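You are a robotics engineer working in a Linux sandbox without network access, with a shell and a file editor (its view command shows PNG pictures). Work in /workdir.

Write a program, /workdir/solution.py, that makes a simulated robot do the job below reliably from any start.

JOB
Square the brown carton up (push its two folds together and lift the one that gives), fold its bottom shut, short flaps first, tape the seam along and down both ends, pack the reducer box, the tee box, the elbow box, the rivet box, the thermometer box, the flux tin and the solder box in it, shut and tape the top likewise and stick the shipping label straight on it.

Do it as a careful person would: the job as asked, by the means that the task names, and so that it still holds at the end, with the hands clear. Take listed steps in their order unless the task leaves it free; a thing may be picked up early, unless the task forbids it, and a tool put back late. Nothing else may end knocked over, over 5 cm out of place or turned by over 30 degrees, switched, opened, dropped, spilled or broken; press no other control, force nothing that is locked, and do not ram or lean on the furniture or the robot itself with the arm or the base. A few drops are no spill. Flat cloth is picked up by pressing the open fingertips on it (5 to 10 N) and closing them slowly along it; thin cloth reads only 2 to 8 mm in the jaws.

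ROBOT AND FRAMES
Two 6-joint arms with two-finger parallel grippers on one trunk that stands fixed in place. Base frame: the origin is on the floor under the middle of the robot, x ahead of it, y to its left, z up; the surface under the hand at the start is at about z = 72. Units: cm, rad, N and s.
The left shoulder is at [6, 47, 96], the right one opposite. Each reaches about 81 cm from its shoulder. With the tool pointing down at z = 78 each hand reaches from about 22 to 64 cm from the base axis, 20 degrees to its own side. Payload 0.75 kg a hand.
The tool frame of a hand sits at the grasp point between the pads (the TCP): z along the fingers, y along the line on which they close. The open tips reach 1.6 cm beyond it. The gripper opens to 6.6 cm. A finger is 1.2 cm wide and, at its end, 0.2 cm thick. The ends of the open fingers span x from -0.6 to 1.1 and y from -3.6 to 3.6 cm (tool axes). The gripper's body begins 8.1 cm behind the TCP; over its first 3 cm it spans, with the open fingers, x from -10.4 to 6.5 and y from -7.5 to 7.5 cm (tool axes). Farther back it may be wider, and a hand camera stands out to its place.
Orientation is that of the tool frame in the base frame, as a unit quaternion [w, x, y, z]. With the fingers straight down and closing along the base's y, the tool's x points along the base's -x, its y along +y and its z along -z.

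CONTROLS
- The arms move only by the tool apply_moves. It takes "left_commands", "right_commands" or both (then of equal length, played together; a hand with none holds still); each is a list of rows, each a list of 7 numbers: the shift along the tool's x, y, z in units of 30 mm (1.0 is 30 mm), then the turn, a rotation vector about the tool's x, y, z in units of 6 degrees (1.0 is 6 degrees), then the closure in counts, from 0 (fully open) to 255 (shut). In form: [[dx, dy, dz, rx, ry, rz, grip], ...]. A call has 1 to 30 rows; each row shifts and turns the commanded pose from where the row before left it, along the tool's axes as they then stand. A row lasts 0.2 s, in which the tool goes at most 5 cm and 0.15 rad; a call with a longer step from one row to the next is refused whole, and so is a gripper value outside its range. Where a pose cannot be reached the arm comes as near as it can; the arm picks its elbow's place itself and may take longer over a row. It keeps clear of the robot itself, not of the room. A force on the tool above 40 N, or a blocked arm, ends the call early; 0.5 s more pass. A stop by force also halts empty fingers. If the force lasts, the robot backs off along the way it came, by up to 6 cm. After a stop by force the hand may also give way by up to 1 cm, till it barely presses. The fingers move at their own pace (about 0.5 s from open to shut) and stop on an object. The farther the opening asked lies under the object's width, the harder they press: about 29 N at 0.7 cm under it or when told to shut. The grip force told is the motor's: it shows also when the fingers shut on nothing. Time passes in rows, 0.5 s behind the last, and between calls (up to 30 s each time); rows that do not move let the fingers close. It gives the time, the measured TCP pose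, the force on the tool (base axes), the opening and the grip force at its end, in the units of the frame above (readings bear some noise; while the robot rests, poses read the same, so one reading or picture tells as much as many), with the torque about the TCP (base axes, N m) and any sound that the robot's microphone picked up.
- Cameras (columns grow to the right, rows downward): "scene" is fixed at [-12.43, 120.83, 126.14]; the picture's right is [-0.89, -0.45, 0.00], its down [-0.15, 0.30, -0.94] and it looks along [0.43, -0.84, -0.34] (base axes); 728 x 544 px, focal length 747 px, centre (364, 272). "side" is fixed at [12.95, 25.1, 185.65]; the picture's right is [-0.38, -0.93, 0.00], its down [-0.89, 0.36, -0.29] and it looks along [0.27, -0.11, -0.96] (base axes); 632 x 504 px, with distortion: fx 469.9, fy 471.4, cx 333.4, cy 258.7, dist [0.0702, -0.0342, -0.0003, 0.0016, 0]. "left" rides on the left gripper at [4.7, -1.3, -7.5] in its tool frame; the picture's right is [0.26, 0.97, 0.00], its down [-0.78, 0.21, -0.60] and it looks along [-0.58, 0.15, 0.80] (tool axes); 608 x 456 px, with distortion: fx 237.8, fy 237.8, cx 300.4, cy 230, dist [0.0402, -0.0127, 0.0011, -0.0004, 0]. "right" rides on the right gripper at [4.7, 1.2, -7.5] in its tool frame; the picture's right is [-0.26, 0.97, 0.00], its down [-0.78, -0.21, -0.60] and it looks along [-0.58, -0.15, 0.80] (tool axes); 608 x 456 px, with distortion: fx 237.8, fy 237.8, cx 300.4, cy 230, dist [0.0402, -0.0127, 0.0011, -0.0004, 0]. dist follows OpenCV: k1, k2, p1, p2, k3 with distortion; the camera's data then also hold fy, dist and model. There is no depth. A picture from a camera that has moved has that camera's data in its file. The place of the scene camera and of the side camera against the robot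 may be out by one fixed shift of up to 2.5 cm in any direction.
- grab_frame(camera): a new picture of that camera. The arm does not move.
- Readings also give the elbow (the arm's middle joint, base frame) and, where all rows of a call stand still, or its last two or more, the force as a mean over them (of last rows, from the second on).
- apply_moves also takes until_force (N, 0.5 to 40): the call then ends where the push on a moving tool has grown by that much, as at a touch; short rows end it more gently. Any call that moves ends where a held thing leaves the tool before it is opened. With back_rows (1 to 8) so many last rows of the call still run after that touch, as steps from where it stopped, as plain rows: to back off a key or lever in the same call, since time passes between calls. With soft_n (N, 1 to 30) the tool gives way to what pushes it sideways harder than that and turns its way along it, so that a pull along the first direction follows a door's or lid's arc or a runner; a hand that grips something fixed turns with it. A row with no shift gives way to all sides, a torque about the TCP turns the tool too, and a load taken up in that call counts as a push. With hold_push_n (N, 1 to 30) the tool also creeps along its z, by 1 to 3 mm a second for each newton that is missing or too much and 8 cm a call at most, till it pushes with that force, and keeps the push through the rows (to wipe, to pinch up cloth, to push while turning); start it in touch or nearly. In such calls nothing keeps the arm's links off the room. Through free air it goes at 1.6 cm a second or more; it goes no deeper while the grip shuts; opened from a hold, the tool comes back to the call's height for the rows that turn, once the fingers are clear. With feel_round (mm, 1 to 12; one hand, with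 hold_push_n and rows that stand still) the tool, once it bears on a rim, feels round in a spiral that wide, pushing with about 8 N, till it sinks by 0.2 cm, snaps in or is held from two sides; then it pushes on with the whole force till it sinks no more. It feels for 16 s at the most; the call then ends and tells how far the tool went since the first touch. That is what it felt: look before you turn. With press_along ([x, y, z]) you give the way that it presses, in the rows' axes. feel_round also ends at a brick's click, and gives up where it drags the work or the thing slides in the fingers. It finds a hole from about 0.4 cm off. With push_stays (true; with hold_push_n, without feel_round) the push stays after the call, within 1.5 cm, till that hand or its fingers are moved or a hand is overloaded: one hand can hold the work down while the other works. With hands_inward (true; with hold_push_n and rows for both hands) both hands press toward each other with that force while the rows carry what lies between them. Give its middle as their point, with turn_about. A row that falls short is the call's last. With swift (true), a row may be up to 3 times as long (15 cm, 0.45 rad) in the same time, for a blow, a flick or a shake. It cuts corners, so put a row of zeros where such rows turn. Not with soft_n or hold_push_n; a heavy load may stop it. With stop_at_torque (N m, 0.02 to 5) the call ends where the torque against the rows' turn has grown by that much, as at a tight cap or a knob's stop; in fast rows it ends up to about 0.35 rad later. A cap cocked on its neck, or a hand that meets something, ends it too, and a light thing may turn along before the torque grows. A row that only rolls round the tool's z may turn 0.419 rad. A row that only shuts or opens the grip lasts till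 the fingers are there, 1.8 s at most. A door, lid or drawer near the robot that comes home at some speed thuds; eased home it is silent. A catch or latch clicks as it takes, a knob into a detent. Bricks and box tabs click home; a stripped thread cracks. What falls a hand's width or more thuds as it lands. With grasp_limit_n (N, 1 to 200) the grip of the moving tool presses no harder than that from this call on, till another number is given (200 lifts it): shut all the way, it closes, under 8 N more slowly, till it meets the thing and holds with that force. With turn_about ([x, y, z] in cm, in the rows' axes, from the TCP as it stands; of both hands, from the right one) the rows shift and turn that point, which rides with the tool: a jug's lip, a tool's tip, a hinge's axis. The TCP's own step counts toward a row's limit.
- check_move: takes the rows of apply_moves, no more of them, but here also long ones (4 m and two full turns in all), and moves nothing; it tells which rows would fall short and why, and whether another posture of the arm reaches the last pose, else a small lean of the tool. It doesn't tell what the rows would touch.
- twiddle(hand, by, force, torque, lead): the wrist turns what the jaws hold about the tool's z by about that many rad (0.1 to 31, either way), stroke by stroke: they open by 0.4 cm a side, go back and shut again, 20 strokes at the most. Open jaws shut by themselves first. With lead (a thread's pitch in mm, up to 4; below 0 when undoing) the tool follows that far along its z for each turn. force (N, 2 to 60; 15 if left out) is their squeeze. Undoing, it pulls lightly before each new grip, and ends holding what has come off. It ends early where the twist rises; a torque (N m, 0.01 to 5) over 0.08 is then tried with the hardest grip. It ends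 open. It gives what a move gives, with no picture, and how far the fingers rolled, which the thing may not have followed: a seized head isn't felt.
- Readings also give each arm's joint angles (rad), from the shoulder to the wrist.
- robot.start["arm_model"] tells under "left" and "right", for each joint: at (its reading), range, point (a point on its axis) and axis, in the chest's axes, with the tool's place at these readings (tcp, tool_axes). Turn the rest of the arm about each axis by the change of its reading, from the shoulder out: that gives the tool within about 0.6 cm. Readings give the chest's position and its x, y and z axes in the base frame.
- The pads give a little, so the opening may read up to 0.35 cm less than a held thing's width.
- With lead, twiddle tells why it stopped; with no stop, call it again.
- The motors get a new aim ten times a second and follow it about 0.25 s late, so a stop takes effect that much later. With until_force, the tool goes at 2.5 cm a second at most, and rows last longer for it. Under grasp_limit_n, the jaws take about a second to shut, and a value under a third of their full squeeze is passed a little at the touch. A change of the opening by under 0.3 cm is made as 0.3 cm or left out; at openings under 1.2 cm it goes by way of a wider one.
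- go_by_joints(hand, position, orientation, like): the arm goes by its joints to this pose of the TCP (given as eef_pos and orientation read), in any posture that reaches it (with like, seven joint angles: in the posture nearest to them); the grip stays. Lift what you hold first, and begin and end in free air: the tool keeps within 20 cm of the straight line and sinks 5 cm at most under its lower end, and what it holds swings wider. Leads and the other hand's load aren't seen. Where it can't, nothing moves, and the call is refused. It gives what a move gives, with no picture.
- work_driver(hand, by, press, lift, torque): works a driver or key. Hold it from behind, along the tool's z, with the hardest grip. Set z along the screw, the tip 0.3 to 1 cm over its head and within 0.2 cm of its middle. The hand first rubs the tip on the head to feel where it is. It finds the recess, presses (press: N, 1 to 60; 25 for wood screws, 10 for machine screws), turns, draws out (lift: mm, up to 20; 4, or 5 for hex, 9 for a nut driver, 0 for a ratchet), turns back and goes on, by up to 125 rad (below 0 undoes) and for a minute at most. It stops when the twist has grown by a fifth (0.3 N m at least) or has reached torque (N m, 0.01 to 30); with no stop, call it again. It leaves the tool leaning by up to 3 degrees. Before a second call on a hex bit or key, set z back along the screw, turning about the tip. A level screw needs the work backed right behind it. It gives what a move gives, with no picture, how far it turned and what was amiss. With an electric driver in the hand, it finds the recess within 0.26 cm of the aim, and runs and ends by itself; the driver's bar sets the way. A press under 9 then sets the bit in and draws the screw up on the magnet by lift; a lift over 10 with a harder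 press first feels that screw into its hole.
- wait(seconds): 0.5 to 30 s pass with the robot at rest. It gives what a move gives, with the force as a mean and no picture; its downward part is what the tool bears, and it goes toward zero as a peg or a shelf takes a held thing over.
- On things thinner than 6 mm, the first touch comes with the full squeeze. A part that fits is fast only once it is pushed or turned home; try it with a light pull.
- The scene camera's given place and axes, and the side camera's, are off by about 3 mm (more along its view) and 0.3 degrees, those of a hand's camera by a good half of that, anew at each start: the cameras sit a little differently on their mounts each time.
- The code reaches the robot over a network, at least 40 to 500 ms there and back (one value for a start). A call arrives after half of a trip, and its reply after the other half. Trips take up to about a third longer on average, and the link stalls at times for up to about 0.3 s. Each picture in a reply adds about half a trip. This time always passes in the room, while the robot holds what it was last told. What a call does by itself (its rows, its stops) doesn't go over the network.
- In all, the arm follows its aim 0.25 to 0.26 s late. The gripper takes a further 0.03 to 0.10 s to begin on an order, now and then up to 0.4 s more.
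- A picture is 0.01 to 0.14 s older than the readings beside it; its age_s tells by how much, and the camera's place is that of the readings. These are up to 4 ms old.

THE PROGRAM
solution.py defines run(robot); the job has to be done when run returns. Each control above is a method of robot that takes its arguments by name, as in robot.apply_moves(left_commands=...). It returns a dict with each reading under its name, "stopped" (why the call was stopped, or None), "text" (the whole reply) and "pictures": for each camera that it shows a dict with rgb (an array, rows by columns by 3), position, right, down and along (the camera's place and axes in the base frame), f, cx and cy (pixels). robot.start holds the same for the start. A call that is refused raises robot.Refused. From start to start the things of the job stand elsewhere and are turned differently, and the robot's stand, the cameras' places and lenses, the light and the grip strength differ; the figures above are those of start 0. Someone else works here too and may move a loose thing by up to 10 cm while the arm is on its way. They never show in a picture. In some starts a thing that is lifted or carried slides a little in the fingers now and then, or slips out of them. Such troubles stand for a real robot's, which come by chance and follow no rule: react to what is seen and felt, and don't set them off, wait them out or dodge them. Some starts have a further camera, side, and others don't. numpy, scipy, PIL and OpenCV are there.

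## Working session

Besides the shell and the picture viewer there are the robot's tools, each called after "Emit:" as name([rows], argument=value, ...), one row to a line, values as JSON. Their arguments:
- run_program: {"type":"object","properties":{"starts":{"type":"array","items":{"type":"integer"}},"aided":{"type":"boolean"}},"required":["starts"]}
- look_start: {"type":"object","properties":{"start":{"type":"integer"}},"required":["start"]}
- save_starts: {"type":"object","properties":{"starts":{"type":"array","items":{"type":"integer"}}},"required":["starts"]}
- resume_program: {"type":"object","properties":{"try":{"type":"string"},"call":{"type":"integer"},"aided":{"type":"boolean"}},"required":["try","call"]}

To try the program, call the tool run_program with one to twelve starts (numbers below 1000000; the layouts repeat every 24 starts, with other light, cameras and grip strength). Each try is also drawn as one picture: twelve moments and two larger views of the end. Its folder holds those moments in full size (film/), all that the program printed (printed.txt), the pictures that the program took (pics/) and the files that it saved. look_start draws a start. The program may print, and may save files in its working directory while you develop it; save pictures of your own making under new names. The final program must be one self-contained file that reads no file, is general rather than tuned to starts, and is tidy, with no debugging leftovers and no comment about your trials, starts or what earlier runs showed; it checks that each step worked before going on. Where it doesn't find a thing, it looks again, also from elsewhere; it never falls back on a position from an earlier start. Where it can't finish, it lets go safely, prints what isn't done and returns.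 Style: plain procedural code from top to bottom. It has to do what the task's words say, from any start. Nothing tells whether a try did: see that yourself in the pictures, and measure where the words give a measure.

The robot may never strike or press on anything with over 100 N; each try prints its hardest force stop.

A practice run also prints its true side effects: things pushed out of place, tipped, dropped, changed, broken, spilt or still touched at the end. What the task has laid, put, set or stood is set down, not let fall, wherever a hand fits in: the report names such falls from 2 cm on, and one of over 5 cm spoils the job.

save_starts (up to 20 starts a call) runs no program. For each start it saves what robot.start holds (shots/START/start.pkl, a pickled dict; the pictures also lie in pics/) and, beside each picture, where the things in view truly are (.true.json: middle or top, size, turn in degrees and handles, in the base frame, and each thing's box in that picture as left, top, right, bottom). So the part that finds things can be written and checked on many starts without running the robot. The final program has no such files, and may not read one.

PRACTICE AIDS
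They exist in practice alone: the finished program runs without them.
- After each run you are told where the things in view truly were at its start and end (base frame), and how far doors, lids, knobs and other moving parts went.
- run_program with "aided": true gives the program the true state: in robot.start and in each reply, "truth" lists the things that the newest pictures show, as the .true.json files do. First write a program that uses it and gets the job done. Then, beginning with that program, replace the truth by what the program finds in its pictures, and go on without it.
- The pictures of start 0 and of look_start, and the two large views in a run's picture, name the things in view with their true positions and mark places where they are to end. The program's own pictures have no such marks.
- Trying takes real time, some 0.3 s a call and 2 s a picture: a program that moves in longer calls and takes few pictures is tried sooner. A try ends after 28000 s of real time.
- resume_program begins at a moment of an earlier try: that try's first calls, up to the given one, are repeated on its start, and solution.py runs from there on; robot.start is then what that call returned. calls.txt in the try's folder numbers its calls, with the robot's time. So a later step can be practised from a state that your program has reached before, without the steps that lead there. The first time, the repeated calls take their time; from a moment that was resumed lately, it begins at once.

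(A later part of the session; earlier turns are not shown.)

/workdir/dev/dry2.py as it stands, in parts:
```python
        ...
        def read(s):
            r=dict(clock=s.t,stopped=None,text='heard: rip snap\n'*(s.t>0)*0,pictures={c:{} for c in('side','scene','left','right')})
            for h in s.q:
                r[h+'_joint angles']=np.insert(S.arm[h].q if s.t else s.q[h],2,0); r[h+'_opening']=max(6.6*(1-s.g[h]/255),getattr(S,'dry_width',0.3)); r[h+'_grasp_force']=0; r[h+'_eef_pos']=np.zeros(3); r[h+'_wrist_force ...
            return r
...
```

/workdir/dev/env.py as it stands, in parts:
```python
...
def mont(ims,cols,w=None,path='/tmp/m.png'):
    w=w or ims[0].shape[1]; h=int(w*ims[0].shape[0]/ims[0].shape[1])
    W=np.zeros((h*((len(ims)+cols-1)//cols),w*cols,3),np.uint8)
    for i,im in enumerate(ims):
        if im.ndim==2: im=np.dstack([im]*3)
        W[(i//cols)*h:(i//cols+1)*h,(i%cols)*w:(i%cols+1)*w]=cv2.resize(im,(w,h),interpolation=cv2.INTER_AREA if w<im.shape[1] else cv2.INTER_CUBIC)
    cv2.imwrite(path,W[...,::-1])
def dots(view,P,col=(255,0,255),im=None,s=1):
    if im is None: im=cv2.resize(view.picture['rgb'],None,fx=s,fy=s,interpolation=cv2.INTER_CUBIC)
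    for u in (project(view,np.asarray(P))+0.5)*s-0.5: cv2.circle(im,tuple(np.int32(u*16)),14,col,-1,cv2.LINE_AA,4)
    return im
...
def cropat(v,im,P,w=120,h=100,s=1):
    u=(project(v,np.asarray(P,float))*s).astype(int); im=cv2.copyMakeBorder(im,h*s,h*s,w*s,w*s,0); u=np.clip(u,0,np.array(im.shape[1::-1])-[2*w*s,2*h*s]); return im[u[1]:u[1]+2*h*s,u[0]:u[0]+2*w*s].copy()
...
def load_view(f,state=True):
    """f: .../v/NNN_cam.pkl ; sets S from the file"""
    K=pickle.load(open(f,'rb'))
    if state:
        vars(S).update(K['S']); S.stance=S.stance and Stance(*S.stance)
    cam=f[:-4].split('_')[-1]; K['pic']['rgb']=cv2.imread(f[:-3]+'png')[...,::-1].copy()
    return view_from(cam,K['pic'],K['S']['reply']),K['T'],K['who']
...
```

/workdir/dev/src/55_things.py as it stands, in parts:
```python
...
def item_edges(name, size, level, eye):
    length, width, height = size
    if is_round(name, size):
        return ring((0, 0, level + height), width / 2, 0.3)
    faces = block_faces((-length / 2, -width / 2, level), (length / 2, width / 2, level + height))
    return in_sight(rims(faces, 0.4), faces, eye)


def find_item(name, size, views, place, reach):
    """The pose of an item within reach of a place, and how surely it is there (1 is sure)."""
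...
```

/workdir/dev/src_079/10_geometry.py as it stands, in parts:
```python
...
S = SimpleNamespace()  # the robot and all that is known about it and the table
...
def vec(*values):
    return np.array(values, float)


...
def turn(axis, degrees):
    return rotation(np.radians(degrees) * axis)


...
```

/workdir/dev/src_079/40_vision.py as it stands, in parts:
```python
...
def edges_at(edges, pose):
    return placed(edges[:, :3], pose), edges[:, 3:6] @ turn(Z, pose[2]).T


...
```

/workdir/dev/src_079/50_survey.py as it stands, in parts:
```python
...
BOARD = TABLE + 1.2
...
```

```bash
cd /workdir/dev; cat src/55_things.py; cat itembench.py; ls ../runs/084_start28/v | sed -n 1,200p | tr '\n' ' '
```

```text
# ---------------------------------------------------------------- finding the things

# The carton is 24 x 17 inside. Its pose is that of its middle, with the azimuth of its seam toward the left end.
HALF_LENGTH, HALF_WIDTH, HALF_HEIGHT, FLAP, CARD = 12.0, 8.5, 5.05, 8.5, 0.35
# A stance: the turn about the seam, the length below the walls, the middle's z and the angle at the left fold.
Stance = namedtuple("Stance", "tilt skirt height fold", defaults=(90,))
LYING = Stance(-90, FLAP, TABLE + HALF_WIDTH + CARD)
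BOTTOM_UP = Stance(0, FLAP, TABLE + FLAP + HALF_HEIGHT)
HALF_TURNED = Stance(-90, CARD, TABLE + HALF_WIDTH + CARD)
UPRIGHT = Stance(0, CARD / 2, TABLE + CARD / 2 + HALF_HEIGHT)
FLAP_SIDES = ((X, HALF_LENGTH, HALF_WIDTH, CARD), (-X, HALF_LENGTH, HALF_WIDTH, CARD),
              (-Y, HALF_WIDTH, HALF_LENGTH, 0), (Y, HALF_WIDTH, HALF_LENGTH, 0))  # left, right, back, front


def carton_faces(stance, angles):
    """The four walls, then the four upper flaps folded in by these angles."""
    walls, flaps = [], []
    for (out, far, half, lower), angle in zip(FLAP_SIDES, angles):
        along = np.cross(Z, out)
        walls.append((out * (far + CARD) - along * (half + 0.2) + (HALF_HEIGHT - lower) * Z,
                      2 * (half + 0.2) * along, (lower - 2 * HALF_HEIGHT - stance.skirt) * Z))
        hinge = out * far + (HALF_HEIGHT - lower) * Z + 0.25 * (out * cos(angle) + Z * sin(angle))
        flaps.append((hinge - along * (half - 0.1), 2 * (half - 0.1) * along, FLAP * (Z * cos(angle) - out * sin(angle))))
    shear = np.column_stack([X, Y, sin(stance.fold) * Z - cos(stance.fold) * X])
    axes, middle = shear @ turn(X, stance.tilt), (TABLE + CARD) * Z + shear[:, 2] * (stance.height - TABLE - CARD)
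    return [(axes @ o + middle, axes @ u, axes @ v) for o, u, v in walls + flaps]


def carton_parts(stance, angles, choices, eye):
    """The edges in sight of the walls, and of each flap at each of the angles that it may have."""
    faces = carton_faces(stance, angles)
    walls = [edge for o, u, v in faces[:4] for edge in (line(o, o + v), line(o + v, o + u + v))]
    parts = [[card_edges(np.vstack(walls), faces, eye)]]
    for i, choice in enumerate(choices):
        parts.append([])
        for angle in choice:
            o, u, v = carton_faces(stance, [angle] * 4)[4 + i]
            edges = [line(o, o + v), line(o + u, o + u + v), line(o + v, o + u + v)]
            hinge = [line(faces[i][0], faces[i][0] + faces[i][1])]
            broad = abs(unit(np.cross(u, v)) @ unit(o + u / 2 - eye)) > 0.15
            covered = i < 2 and min(angles[2:]) > 80
            edges = hinge if covered else edges + hinge * int(angle > 22 and broad)
            parts[-1].append(card_edges(np.vstack(edges), faces[:4 + i] + faces[5 + i:] + [(o, u, v)], eye))
    return parts


def cut_edge_angle(views, stance, pose, side, least, most):
    """A flap's angle, from where the zigzag of its cut edge shows."""
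    def zigzag(angle):
        o, u, v = carton_faces(stance, [angle] * 4)[4 + side]
        points = placed(line(o + v, o + u + v, 0.5)[:, :3], pose)
        return sum(np.percentile(np.nan_to_num(sample(view.grain, project(view, points))), 35) for view in views)
    return max(np.arange(least, most + 1, 2.0), key=zigzag)


def fit_carton(views, stance, pose, flaps, reach=3.0):
    """The carton's pose, its flaps' angles and the share of its edges seen.

    Each flap is given by its angle, or by the least and the greatest that it may have.
    """
    for view in views:
        view.background = S.background
    choices = [np.arange(f[0], f[1] + 1, 4.0) if np.ndim(f) else [f] for f in flaps]
    angles = [np.mean(f) for f in flaps]
    for reach, swing, step in ((reach, 3 * reach, 0.4 + reach / 30), (1, 3, 0.25), (0.3, 1.2, 0.1)):
        pose, chosen, share = search(views, lambda eye: carton_parts(stance, angles, choices, eye), pose, reach, swing, step)
        angles = [choice[k] for choice, k in zip(choices, chosen[1:])]
        if step < 0.5:
            choices = [a + span(4, 2) if len(choice) > 1 else choice for a, choice in zip(angles, choices)]
    angles[2:] = [cut_edge_angle(views, stance, pose, side, *flaps[side]) if np.ndim(flaps[side]) else flaps[side] for side in (2, 3)]
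    return pose, angles, share


# Colours as light, warmth and green, measured from those of the table or of the boards.
FROM_WOOD = [("blue", -0.1, -0.87, 0.1), ("green", -0.15, -0.42, 0.28), ("yellow", -0.03, 0.4, 0.23),
             ("red", -0.05, 0.15, -0.2), ("red", -0.45, 0.55, -0.45), ("white", 0.33, -0.38, 0.02),
             ("orange", -0.15, 0.5, 0.02), ("brown", 0, 0, 0.02), ("brown", -0.45, 0.05, 0.02)]
FROM_BOARD = [("black", -0.05, 0.02, -0.06), ("black", -0.35, 0.02, -0.06), ("black", -0.8, 0, -0.05),
              ("board", 0.05, 0, 0), ("board", -0.25, 0, 0.01)]
ITEMS = {"reducer box": ("blue", 7.2, 4.6, 4.0), "tee box": ("green", 7.0, 4.4, 3.2),
         "elbow box": ("yellow", 6.6, 4.2, 2.8), "rivet box": ("red", 5.2, 3.6, 2.6),
         "thermometer box": ("white", 7.4, 4.4, 3.0), "flux tin": ("orange", 4.4, 4.4, 2.8),
         "solder box": ("black", 4.8, 4.4, 3.6)}


def coloured(view, colour):
    """1 where the picture has this colour or one of these, and NaN where the robot is in the way."""
    known = [(name, ground[view.camera] + values) for ground, colours in ((S.wood, FROM_WOOD), (S.board, FROM_BOARD))
             for name, *values in colours]
    if view.nearest is None:
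        image = np.dstack([view.light, view.warmth, view.green])
        view.nearest = np.argmin([(((image - np.float32(values)) * np.float32([1, 1, 3])) ** 2).sum(2) for _, values in known], 0)
    return np.where(robot_in(view), np.float32("nan"), np.float32([name in colour for name, _ in known])[view.nearest])


def without_print(view, image):
    """The image of a colour with its gaps of the width of letters filled."""
    width = int(1.1 * view.picture["f"] / (view.t[2] - TABLE)) // 2 * 2 + 1
    white = cv2.dilate(coloured(view, "white"), np.ones((3, 3))) > 0
    return np.where(white & np.isfinite(image), cv2.morphologyEx(np.nan_to_num(image), cv2.MORPH_CLOSE, np.ones((width, width))), image)


def patches_of(colour, views, height):
    """A map of how much each place looks like the top of a small thing of this colour and height."""
    images = {id(view): without_print(view, coloured(view, colour)) for view in views}
    top, foot = (from_above(views, lambda view: images[id(view)], BOARD + up) for up in (height - 0.2, 0.3))
    large = cv2.morphologyEx(np.nan_to_num(top, nan=1), cv2.MORPH_OPEN, cv2.getStructuringElement(cv2.MORPH_ELLIPSE, (21, 21)))
    return np.nan_to_num(top - large) * (0.55 + 0.45 * np.nan_to_num(foot, nan=1))


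def near(place, reach):
    return np.linalg.norm(MAP[..., :2] - place[:2], axis=-1) < reach


def is_round(name, size):
    return name == "flux tin" and size[0] == size[1]


def item_edges(name, size, level, eye):
    length, width, height = size
    if is_round(name, size):
        return ring((0, 0, level + height), width / 2, 0.3)
    faces = block_faces((-length / 2, -width / 2, level), (length / 2, width / 2, level + height))
    return in_sight(rims(faces, 0.4), faces, eye)


def find_item(name, size, views, place, reach):
    """The pose of an item within reach of a place, and how surely it is there (1 is sure)."""
    length, width, height = size
    likeness = patches_of(ITEMS[name][0], views, height)
    if name == "flux tin":  # its lid shines as pale as the table
        likeness = np.maximum(likeness, 0.7 * patches_of(("orange", "brown"), views, height))
    swing, quarters = (0, [0]) if is_round(name, size) else (45 if length - width < 1 else 15, [0, 90])
    allowed, fits = near(place, reach), [(place, 0)]
    for _ in range(3):
        rough, score = find_rectangle(likeness, (length, width), range(0, 180, 6), allowed, 1.2)
        if score < 0.1 or fits[-1][1] > 1.1:
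            break
        allowed = allowed & ~near(rough, 4)
        for quarter in quarters:
            pose, share = locate(views, partial(item_edges, name, size, level_at(rough)), rough + (0, 0, quarter), 1.2, swing)
            fits.append((pose, 2 * np.sqrt(score * max(share, 0))))
            note("   found", name, size, pose, round(score, 2), round(share, 2))  #D
    return max(fits, key=lambda fit: fit[1])


# The gun's own axes run along its handle to the roller, toward its roll, and along the roller.
ROLLER, ROLL, HANDLE = vec(14.2, -5.1, 0), vec(3.8, 0.9, 0), vec(-9.15, -1.8, 0)
GUN_LIES = BOARD + 2.9


def gun_edges(eye):
    handle = [line(vec(-15, side, GUN_LIES + 1.5), vec(-4, side, GUN_LIES + 1.5), 0.5) for side in (-2.9, -0.7)]
    return np.vstack([ring(ROLL + (GUN_LIES + 2.6) * Z, radius, 0.5) for radius in (5.35, 3.3)] + handle)


def find_gun(views, place, reach):
    """The pose of the tape gun lying on its side within reach of a place, or None."""
    red = from_above(views, partial(coloured, colour="red"), GUN_LIES + 1)
    pose, score = find_rectangle(red, (12, 2.6), range(-60, 75, 4), near(place[:2] + HANDLE[:2], reach), 1.2)
    if score < 0.4:
        return None
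    pose[:2] = placed(-HANDLE, pose)[:2]
    pose, share = locate(views, gun_edges, pose, 2.1, 8)
    note("   found gun", pose, round(score, 2), round(share, 2))  #D
    return pose if share > 0.3 else None


LABEL_SIZE, LABEL_LIES = vec(11.4, 7.6), BOARD + 7.5


def find_label(views, place, reach, height):
    """The pose of the label at this height within reach of a place, or None."""
    white = from_above(views, partial(coloured, colour="white"), height)
    pose, score = find_rectangle(white, LABEL_SIZE, place[2] + span(48, 4), near(place, reach), 1.0)
    if score < 0.3:
        return None
    edges = rims(block_faces((*-LABEL_SIZE / 2, height - 1), (*LABEL_SIZE / 2, height))[:1], 0.5)
    pose, share = locate(views, lambda eye: edges, pose, 1.2, 6)
    note("   found label", pose, round(score, 2), round(share, 2))  #D
    return pose if share > 0.3 else None

import sys,os
os.environ['OMP_NUM_THREADS']='1'
exec(open('/workdir/dev/env.py').read())
cv2.setNumThreads(1)
def note(*a): pass
def line_(k,p,c,t):
    e=vec(*(p[:2]-t['centre'][:2]),0 if k=='flux tin' else wrap(p[2]-t['yaw'],180 if k!='solder box' else 90))
    return f"{k[:3]} {c:.2f}"+('' if norm(e[:2])<1.3 and abs(e[2])<6 else f'!!{norm(e[:2]):.1f},{e[2]:.0f}')
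if sys.argv[1]=='survey':
    seen=set()
    for d in sorted(glob.glob('/workdir/runs/0[6-9]*_start*'))[::-1]:
        s=d.split('start')[1]
        if not glob.glob(d+'/ck/01_*') or s in seen: continue
        seen.add(s)
        try: V,T=load_survey(d)
        except Exception as e: print(d,e); continue
        for v in V: v.R,v.t=camera_pose(v,S.errors[v.camera])
        side=[v for v in V if v.camera=='side']; hv=[v for v in V if v.camera!='side']
        print(d[-11:],' '.join(line_(k,*find_item(k,S.sizes[k],side+hv[-4::2],S.things['order board'],19),T[k]) for k in list(ITEMS)[-2:]),flush=True)
else:
    for d in ('078_start20','078_start16','078_start7','070_start15','070_start2'):
        out=[]
        for f in sorted(glob.glob(f'/workdir/runs/{d}/v/*_left.pkl')):
            K=pickle.load(open(f,'rb'))
            if not K['who'].startswith(('hover','look_for')): continue
            v,T,who=load_view(f)
            if not hasattr(S,'sizes') or 'solder box' not in S.sizes: continue
            left=[k for k in ITEMS if k in S.things or (k=='solder box' and d=='078_start7')]
            if who.startswith('hover'):
                k=left[0]
                if k in T: out.append(line_(k,*find_item(k,ITEMS[k][1:],[v],S.things.get(k,vec(20,38,0)),12),T[k]))
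            else:
                k='solder box' if d=='078_start7' else 'flux tin'; p=measured('left').p
                pose,c=find_item(k,ITEMS[k][1:],[v],p,30); out.append('L:'+(line_(k,pose,c,T[k]) if k in T else f'none {c:.2f}'))
        print(d,' '.join(out),flush=True)
002_left.pkl 002_left.png 003_right.pkl 003_right.png 004_side.pkl 004_side.png 006_left.pkl 006_left.png 007_right.pkl 007_right.png 009_left.pkl 009_left.png 010_right.pkl 010_right.png 012_left.pkl 012_left.png 013_right.pkl 013_right.png 015_left.pkl 015_left.png 016_right.pkl 016_right.png 018_left.pkl 018_left.png 019_right.pkl 019_right.png 020_side.pkl 020_side.png 027_side.pkl 027_side.png 037_side.pkl 037_side.png 038_scene.pkl 038_scene.png 045_side.pkl 045_side.png 048_side.pkl 048_side.png 061_side.pkl 061_side.png 071_side.pkl 071_side.png 073_side.pkl 073_side.png 076_side.pkl 076_side.png 080_side.pkl 080_side.png 086_side.pkl 086_side.png 093_side.pkl 093_side.png 098_side.pkl 098_side.png 109_side.pkl 109_side.png 117_side.pkl 117_side.png 119_side.pkl 119_side.png 124_side.pkl 124_side.png 132_side.pkl 132_side.png 135_side.pkl 135_side.png 136_right.pkl 136_right.png 143_side.pkl 143_side.png 146_side.pkl 146_side.png 148_right.pkl 148_right.png 149_left.pkl 149_left.png 155_right.pkl 155_right.png 158_right.pkl 158_right.png 160_right.pkl 160_right.png 162_right.pkl 162_right.png 165_right.pkl 165_right.png 167_left.pkl 167_left.png 169_left.pkl 169_left.png 177_right.pkl 177_right.png 188_right.pkl 188_right.png 192_right.pkl 192_right.png 196_right.pkl 196_right.png 198_right.pkl 198_right.png 204_right.pkl 204_right.png 212_side.pkl 212_side.png 213_left.pkl 213_left.png 214_right.pkl 214_right.png 218_side.pkl 218_side.png 222_side.pkl 222_side.png 226_side.pkl 226_side.png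 232_side.pkl 232_side.png 235_side.pkl 235_side.png 241_side.pkl 241_side.png 247_side.pkl 247_side.png 254_left.pkl 254_left.png 255_side.pkl 255_side.png 264_left.pkl 264_left.png 266_left.pkl 266_left.png 267_side.pkl 267_side.png 276_left.pkl 276_left.png 278_left.pkl 278_left.png 279_side.pkl 279_side.png 288_left.pkl 288_left.png 290_left.pkl 290_left.png 291_side.pkl 291_side.png 300_left.pkl 300_left.png 302_left.pkl 302_left.png 303_side.pkl 303_side.png 312_left.pkl 312_left.png 314_left.pkl 314_left.png 315_side.pkl 315_side.png 324_left.pkl 324_left.png 326_left.pkl 326_left.png 327_side.pkl 327_side.png 330_side.pkl 330_side.png 331_scene.pkl 331_scene.png 337_side.pkl 337_side.png 339_left.pkl 339_left.png 341_left.pkl 341_left.png 342_side.pkl 342_side.png 345_side.pkl 345_side.png 346_scene.pkl 346_scene.png 352_side.pkl 352_side.png 354_left.pkl 354_left.png 356_left.pkl 356_left.png 357_side.pkl 357_side.png 366_left.pkl 366_left.png 369_side.pkl 369_side.png 376_side.pkl 376_side.png 389_side.pkl 389_side.png 397_side.pkl 397_side.png 399_side.pkl 399_side.png 404_side.pkl 404_side.png 
```

```bash
cd /workdir/dev; cat src/40_vision.py; cat env.py
```

```text
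# ---------------------------------------------------------------- pictures

def view_from(camera, picture, reply):
    """A picture with its camera's pose and the images that the searches work on."""
    view = SimpleNamespace(camera=camera, picture=picture, R=np.column_stack(
        [picture["right"], picture["down"], picture["along"]]), t=np.array(picture["position"], float))
    view.told, view.reply, view.background, view.nearest = (view.R, view.t), reply, 0, None
    if camera in HANDS:
        view.q = joints_in(reply, camera)
        p, R = tool_pose(camera, view.q)
        view.told = R.T @ view.R, R.T @ (view.t - p)
    view.R, view.t = camera_pose(view, S.errors[camera])
    red, green, blue = cv2.split(np.log(cv2.GaussianBlur(picture["rgb"].astype(np.float32), (0, 0), 1.0) + 4))
    view.light, view.warmth = (red + green + blue) / 3, red - blue
    view.green = green - 0.6 * red - 0.4 * blue
    sharp = np.log(picture["rgb"].astype(np.float32).mean(2) + 4)
    view.grain = cv2.GaussianBlur(np.abs(sharp - cv2.GaussianBlur(sharp, (0, 0), 1.2)), (0, 0), 0.9)
    dark = (picture["rgb"].max(2) < 55).astype(np.uint8)
    view.dark = cv2.dilate(dark, np.ones((5, 5), np.uint8)) > 0
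    return view


def look(camera):
    return view_from(camera, S.robot.grab_frame(camera=camera)["pictures"][camera], S.reply)


def camera_pose(view, error, play=0):
    """Where a camera truly is, given its turn and shift on its mount and, for a hand, the tool's error."""
    R, t = view.told[0] @ rotation(error[:3]), view.told[1] + error[3:6]
    if view.camera not in HANDS:
        return R, t
    p, tool = tool_pose(view.camera, view.q + joint_offsets(view.camera, error) + play)
    return tool @ R, p + tool @ t


def project(view, points, pose=None):
    """Pixels of points; those outside the lens's field land far outside the picture."""
    R, t = pose or (view.R, view.t)
    local = (points - t) @ R
    depth = np.maximum(local[..., 2], 1e-3)
    x, y = local[..., 0] / depth, local[..., 1] / depth
    c = view.picture
    k1, k2, p1, p2, k3 = c.get("dist", np.zeros(5))
    r2 = np.minimum(x * x + y * y, 3.0)
    gain = 1 + r2 * (k1 + r2 * (k2 + r2 * k3))
    u = x * gain + 2 * p1 * x * y + p2 * (r2 + 2 * x * x)
    v = y * gain + 2 * p2 * x * y + p1 * (r2 + 2 * y * y)
    pixels = np.stack([c["f"] * u + c["cx"], c.get("fy", c["f"]) * v + c["cy"]], -1)
    return np.where(local[..., 2:] > 1, np.clip(pixels, -5000, 5000), -5000)


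def sample(image, pixels):
    """The image's values at the pixels; NaN outside it."""
    rows = pixels.reshape(-1, pixels.shape[-2], 2).astype(np.float32)
    values = [cv2.remap(image, part, None, cv2.INTER_LINEAR, borderValue=(np.nan,) * 4)
              for part in np.array_split(rows, len(rows) // 30000 + 1)]
    return np.concatenate(values).reshape(pixels.shape[:-1] + image.shape[2:])


def across(view, points, tangents, pose=None):
    """Pixels of points on edges, and unit vectors across these edges in the picture."""
    pixels = project(view, points, pose)
    along = project(view, points + 0.1 * tangents, pose) - pixels
    normals = np.stack([-along[..., 1], along[..., 0]], -1)
    return pixels, normals / (np.linalg.norm(normals, axis=-1, keepdims=True) + 1e-9)


def line(a, b, spacing=1.0):
    """Rows along an edge, short of its ends: point, tangent, and the side on which card lies if that is known."""
    a, b = np.asarray(a, float), np.asarray(b, float)
    count = max(2, int(round(norm(b - a) / spacing)))
    return np.array([np.r_[a + (b - a) * (i + 0.5) / count, unit(b - a), 0] for i in range(count)])


def edges_at(edges, pose):
    return placed(edges[:, :3], pose), edges[:, 3:6] @ turn(Z, pose[2]).T


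def slopes(image):
    return [cv2.Sobel(image.astype(np.float32), -1, *order, scale=1 / 8) for order in ((1, 0), (0, 1))]


def fine_slopes(view):
    """The slopes of light, warmth and green, without those of soft shadows."""
    images = view.light, 0.6 * view.warmth, 1.5 * view.green
    return np.array([slopes(image - cv2.GaussianBlur(image, (0, 0), 3)) for image in images])


def edge_image(view, blur):
    """Per pixel: the doubled direction across its edge, as long as that edge is clear, and the way into card.

    Edges that the view shares with its background don't count, and the robot's arms give NaN.
    """
    slope = fine_slopes(view)
    dx, dy = slope[:, 0], slope[:, 1]
    strength, change = (cv2.dilate((part ** 2).sum((0, 1)), np.ones((5, 5), np.uint8))
                        for part in (slope, slope - view.background))
    edges = np.dstack([(dx * dx - dy * dy).sum(0), 2 * (dx * dy).sum(0)]) / (strength[..., None] + 0.02 ** 2)
    _, warmth, green = S.wood[view.camera]
    card = np.clip((view.green - green) / 0.04, 0, 1) * np.clip((view.warmth - warmth + 0.25) / 0.15, 0, 1)
    image = np.dstack([edges * np.hypot(1, 1.3 * blur), np.dstack(slopes(card)) * 2.5 * np.hypot(1.5, blur)])
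    image = cv2.GaussianBlur(np.float32(image * np.minimum(1, change / (strength + 1e-9))[..., None]), (0, 0), blur)
    return np.where(robot_in(view)[..., None], np.float32("nan"), image)


def block_faces(low, high):
    """The top and the sides of a block, each as a corner and two sides."""
    low, high = vec(*low), vec(*high)
    dx, dy, dz = np.diag(high - low)
    return [(high, -dx, -dy), (high, -dx, -dz), (high, -dy, -dz), (low, dx, dz), (low, dy, dz)]


def rims(faces, spacing=1.0):
    sides = [(a, a + step) for o, u, v in faces for a, step in ((o, u), (o, v), (o + u, v), (o + v, u))]
    return np.unique(np.vstack([line(a, b, spacing) for a, b in sides]).round(2), axis=0)


def ring(middle, radius, spacing=0.7):
    corners = [vec(*middle) + radius * heading(a) for a in np.linspace(0, 360, int(np.pi * radius / spacing) + 1)]
    return np.vstack([line(a, b, spacing) for a, b in zip(corners, corners[1:])])


def hidden(points, faces, eye, margin):
    """Whether the eye's ray to each point meets a face at least the margin before it."""
    rays = points - eye
    met = np.zeros(len(points), bool)
    for o, u, v in faces:
        to_face = np.linalg.inv(np.column_stack([u, v, unit(np.cross(u, v))]))
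        start, step = to_face @ (eye - o), rays @ to_face.T
        share = -start[2] / (step[:, 2] + 1e-9)
        inside = (np.abs(start[:2] + share[:, None] * step[:, :2] - 0.5) < 0.51).all(1)
        met |= inside & (share > 0) & ((1 - share) * np.linalg.norm(rays, axis=1) > margin)
    return met


def in_sight(edges, faces, eye):
    return edges[~hidden(edges[:, :3], faces, eye, 0.7)]


def card_edges(edges, faces, eye):
    """The edges in sight of a thing of card, with the side on which it lies for those that outline it."""
    edges = in_sight(edges, faces, eye)
    side = np.cross(edges[:, :3] - eye, edges[:, 3:6])
    side *= 0.6 / (np.linalg.norm(side, axis=1, keepdims=True) + 1e-9)
    edges[:, 6] = np.subtract(*[1.0 * hidden(edges[:, :3] + way * side, faces, eye, -99) for way in (1, -1)])
    return edges


def search(views, parts_for, pose, reach, swing, step):
    """Tries poses round the given one for the best fit of a thing's edges to the pictures.

    parts_for(eye) lists the thing's parts as seen from there, each as a list of the shapes it may take.
    Returns the pose, the number of each part's shape, and the share of the edges that was seen.
    """
    shifts = grid(span(reach, step), span(reach, step), [0])
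    sights = []
    for view in views:
        parts = parts_for((view.t - vec(pose[0], pose[1], 0)) @ turn(Z, pose[2]))
        shapes = [shape for part in parts for shape in part]
        edges = np.vstack(shapes)
        points, tangents = edges_at(edges, pose)
        rays = (points - view.t) / np.linalg.norm(points - view.t, axis=1, keepdims=True)
        broadside = np.linalg.norm(np.cross(rays, tangents), axis=1, keepdims=True)
        owner = broadside * np.repeat(np.eye(len(shapes)), [len(shape) for shape in shapes], 0)
        blur = 0.5 + 0.4 * step * view.picture["f"] / norm(view.t - vec(pose[0], pose[1], TABLE))
        sights.append((view, edges, owner, edge_image(view, blur)))
    cuts = np.cumsum([len(part) for part in parts])[:-1]
    best = (-np.inf,)
    for yaw in pose[2] + span(swing, 4 * step):
        score, count = 0, 0
        for view, edges, owner, image in sights:
            points, tangents = edges_at(edges, (pose[0], pose[1], yaw))
            nx, ny = across(view, points, tangents)[1].T
            seen = sample(image, project(view, points + shifts[:, None]))
            edge = np.maximum(seen[..., 0] * (nx * nx - ny * ny) + seen[..., 1] * 2 * nx * ny, 0)
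            outline = np.clip((seen[..., 2] * nx + seen[..., 3] * ny) * edges[:, 6], -0.2, 1)
            score = score + np.nan_to_num(edge + outline - 0.15) @ owner
            count = count + np.isfinite(edge[len(edge) // 2]) @ owner
        scores = np.split(score, cuts, 1)
        total = sum(part.max(1) for part in scores)
        i = total.argmax()
        if total[i] > best[0]:
            chosen = [int(part[i].argmax()) for part in scores]
            share = 0.15 + total[i] / max(1, sum(part[k] for part, k in zip(np.split(count, cuts), chosen)))
            best = (total[i], vec(pose[0] + shifts[i, 0], pose[1] + shifts[i, 1], yaw), chosen, float(share))
    return best[1:]


def locate(views, edges_for, pose, reach=1.5, swing=6):
    """The pose of a rigid thing near the given one, and the share of its edges that was seen."""
    pose = search(views, lambda eye: [[edges_for(eye)]], pose, reach, swing, 0.3)[0]
    pose, _, share = search(views, lambda eye: [[edges_for(eye)]], pose, 0.4, min(swing, 2), 0.1)
    return pose, share


def silhouette(view, points):
    """1 where the picture shows the convex body with these corners."""
    mask = np.zeros(view.light.shape, np.uint8)
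    cv2.fillConvexPoly(mask, cv2.convexHull(np.int32(16 * project(view, points))), 255, cv2.LINE_AA, 4)
    return mask / np.float32(255)


def robot_in(view):
    """Where a fixed camera's picture shows the robot's own arms, or a hand camera's its fingers."""
    bodies = []
    for hand in [view.camera] if view.camera in HANDS else HANDS:
        q = joints_in(view.reply, hand) + joint_offsets(hand, S.errors[hand])
        p, R = tool_pose(hand, q)
        fingers = finger_points(view.reply[hand + "_opening"] + 0.01)
        parts = [fingers[side * fingers[:, 1] > 0] for side in (1, -1)]
        if hand != view.camera:
            parts += [block_points(low - vec(1, 1, 1), high + vec(1, 1, 1)) for low, high in HAND_PARTS[hand]]
            joints = SHOULDER[hand], elbow_of(hand, q), p - HAND_LENGTH * R[:, 2]
            bodies += [np.vstack([a + 3.5 * CORNERS, b + 3.5 * CORNERS]) for a, b in zip(joints, joints[1:])]
        bodies += [p + part @ R.T for part in parts]
    return cv2.dilate(sum(silhouette(view, body) for body in bodies), np.ones((7, 7))) > 0
# offline environment: all source parts + helpers
import glob,pickle,time,sys
for _f in sorted(glob.glob('/workdir/dev/src/*.py')): exec(compile(open(_f).read(),_f,'exec'))
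np.set_printoptions(precision=2,suppress=True,linewidth=170)
def note(*a): print(*a)
def noerr(): S.errors={c:np.zeros(12 if c in HANDS else 6) for c in('left','right','side','scene')}
def mont(ims,cols,w=None,path='/tmp/m.png'):
    w=w or ims[0].shape[1]; h=int(w*ims[0].shape[0]/ims[0].shape[1])
    W=np.zeros((h*((len(ims)+cols-1)//cols),w*cols,3),np.uint8)
    for i,im in enumerate(ims):
        if im.ndim==2: im=np.dstack([im]*3)
        W[(i//cols)*h:(i//cols+1)*h,(i%cols)*w:(i%cols+1)*w]=cv2.resize(im,(w,h),interpolation=cv2.INTER_AREA if w<im.shape[1] else cv2.INTER_CUBIC)
    cv2.imwrite(path,W[...,::-1])
def dots(view,P,col=(255,0,255),im=None,s=1):
    if im is None: im=cv2.resize(view.picture['rgb'],None,fx=s,fy=s,interpolation=cv2.INTER_CUBIC)
    for u in (project(view,np.asarray(P))+0.5)*s-0.5: cv2.circle(im,tuple(np.int32(u*16)),14,col,-1,cv2.LINE_AA,4)
    return im
def survey_views(s):
    L=pickle.load(open(f'/workdir/runs/064_start{s}/survey.pkl','rb')); T={}; V=[]
    r0=pickle.load(open(f'/workdir/shots/{s}/start.pkl','rb'))
    for c,p,r in L:
        T.update({t['name']:t for t in r['truth']}); rep={}
        if c in HANDS:
            Rc,tc=view_from(c,r0['pictures'][c],r0).told; R=np.column_stack([p['right'],p['down'],p['along']])@Rc.T
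            rep={c+'_joint angles':np.insert(postures(c,p['position']-R@tc,R)[0],2,0)}
        V.append(view_from(c,p,rep))
    return V,T
import json
def loadpic(f):
    c=json.load(open(f[:-3]+'json')); c['rgb']=cv2.imread(f)[...,::-1].copy(); return c
def cropat(v,im,P,w=120,h=100,s=1):
    u=(project(v,np.asarray(P,float))*s).astype(int); im=cv2.copyMakeBorder(im,h*s,h*s,w*s,w*s,0); u=np.clip(u,0,np.array(im.shape[1::-1])-[2*w*s,2*h*s]); return im[u[1]:u[1]+2*h*s,u[0]:u[0]+2*w*s].copy()
def carton_dots(v,stance,pose,angles,s=2):
    F=carton_faces(stance,angles); eye=(v.t-vec(*pose[:2],0))@turn(Z,pose[2]); return dots(v,edges_at(in_sight(rims(F),F,eye),pose)[0],s=s)
def load_view(f,state=True):
    """f: .../v/NNN_cam.pkl ; sets S from the file"""
    K=pickle.load(open(f,'rb'))
    if state:
        vars(S).update(K['S']); S.stance=S.stance and Stance(*S.stance)
    cam=f[:-4].split('_')[-1]; K['pic']['rgb']=cv2.imread(f[:-3]+'png')[...,::-1].copy()
    return view_from(cam,K['pic'],K['S']['reply']),K['T'],K['who']
def load_survey(d):
    """state after the survey, with the newer fields; returns its views and the truth"""
    K=pickle.load(open(glob.glob(d+'/ck/01_*')[0],'rb')); vars(S).update(K['S']); S.stance=None
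    fs=[f for f in sorted(glob.glob(d+'/v/*.pkl')) if pickle.load(open(f,'rb'))['who'].startswith('survey')]
    V=[load_view(f,False)[0] for f in fs]; th=[S.things[k] for k in FLAT_THINGS]; S.board={}
    for c in {v.camera for v in V}: S.board[c]=table_colours([v for v in V if v.camera==c],th)[1]
    S.sizes={**{k:v[1:] for k,v in ITEMS.items()},**{k:v+(0,) for k,v in FLAT_THINGS.items()}}
    return V,K['T']
def background_of(B):
    v=B[-1]; return fine_slopes(v)*(1-silhouette(v,placed(CORNERS*vec(22,15,1)+(TABLE+1)*Z,S.things['carton'])))
S.background=0
```

```bash
cd /workdir/dev; cat > /tmp/a.py <<'EOF'
exec(open('/workdir/dev/env.py').read())
ims=[]
for n in ('326','341','356'):
    v,T,who=load_view(f'/workdir/runs/084_start28/v/{n}_left.pkl')
    k='solder box'; size=S.sizes[k]
    pose,c=find_item(k,size,[v],S.things[k],12)
    t=T[k]; true=vec(*t['centre'][:2],t['yaw']); print(pose,true,t['size'])
    s=3
    im=cv2.resize(v.picture['rgb'],None,fx=s,fy=s,interpolation=cv2.INTER_CUBIC)
    im=np.uint8(255*(im/255.)**0.6)
    ims.append(cropat(v,im,vec(*true[:2],75),80,70,s))
    for p,col in((pose,(255,0,255)),(true,(0,255,0))):
        eye=(v.t-vec(*p[:2],0))@turn(Z,p[2]); dots(v,edges_at(item_edges(k,size,BOARD,eye),p)[0],col,im,s)
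    ims.append(cropat(v,im,vec(*true[:2],75),80,70,s))
mont(ims[::2]+ims[1::2],3,420)
EOF
python3 /tmp/a.py
```

```text
   found solder box (4.8, 4.4, 3.6) [ 42.6  55.2 168. ] 0.86 0.33
   found solder box (4.8, 4.4, 3.6) [ 43.3  56.5 258.4] 0.86 0.35
[ 43.3  56.5 258.4] [  42.9   55.2 -102. ] [4.8, 4.4, 3.6]
   found solder box (4.8, 4.4, 3.6) [ 43.   55.3 168.4] 0.85 0.35
   found solder box (4.8, 4.4, 3.6) [ 43.7  56.3 257.2] 0.85 0.36
[ 43.7  56.3 257.2] [  43.3   55.3 -102. ] [4.8, 4.4, 3.6]
   found solder box (4.8, 4.4, 3.6) [ 43.8  56.6 164.8] 0.87 0.31
   found solder box (4.8, 4.4, 3.6) [ 44.1  56.2 258. ] 0.87 0.38
[ 44.1  56.2 258. ] [  43.8   55.3 -102. ] [4.8, 4.4, 3.6]
```

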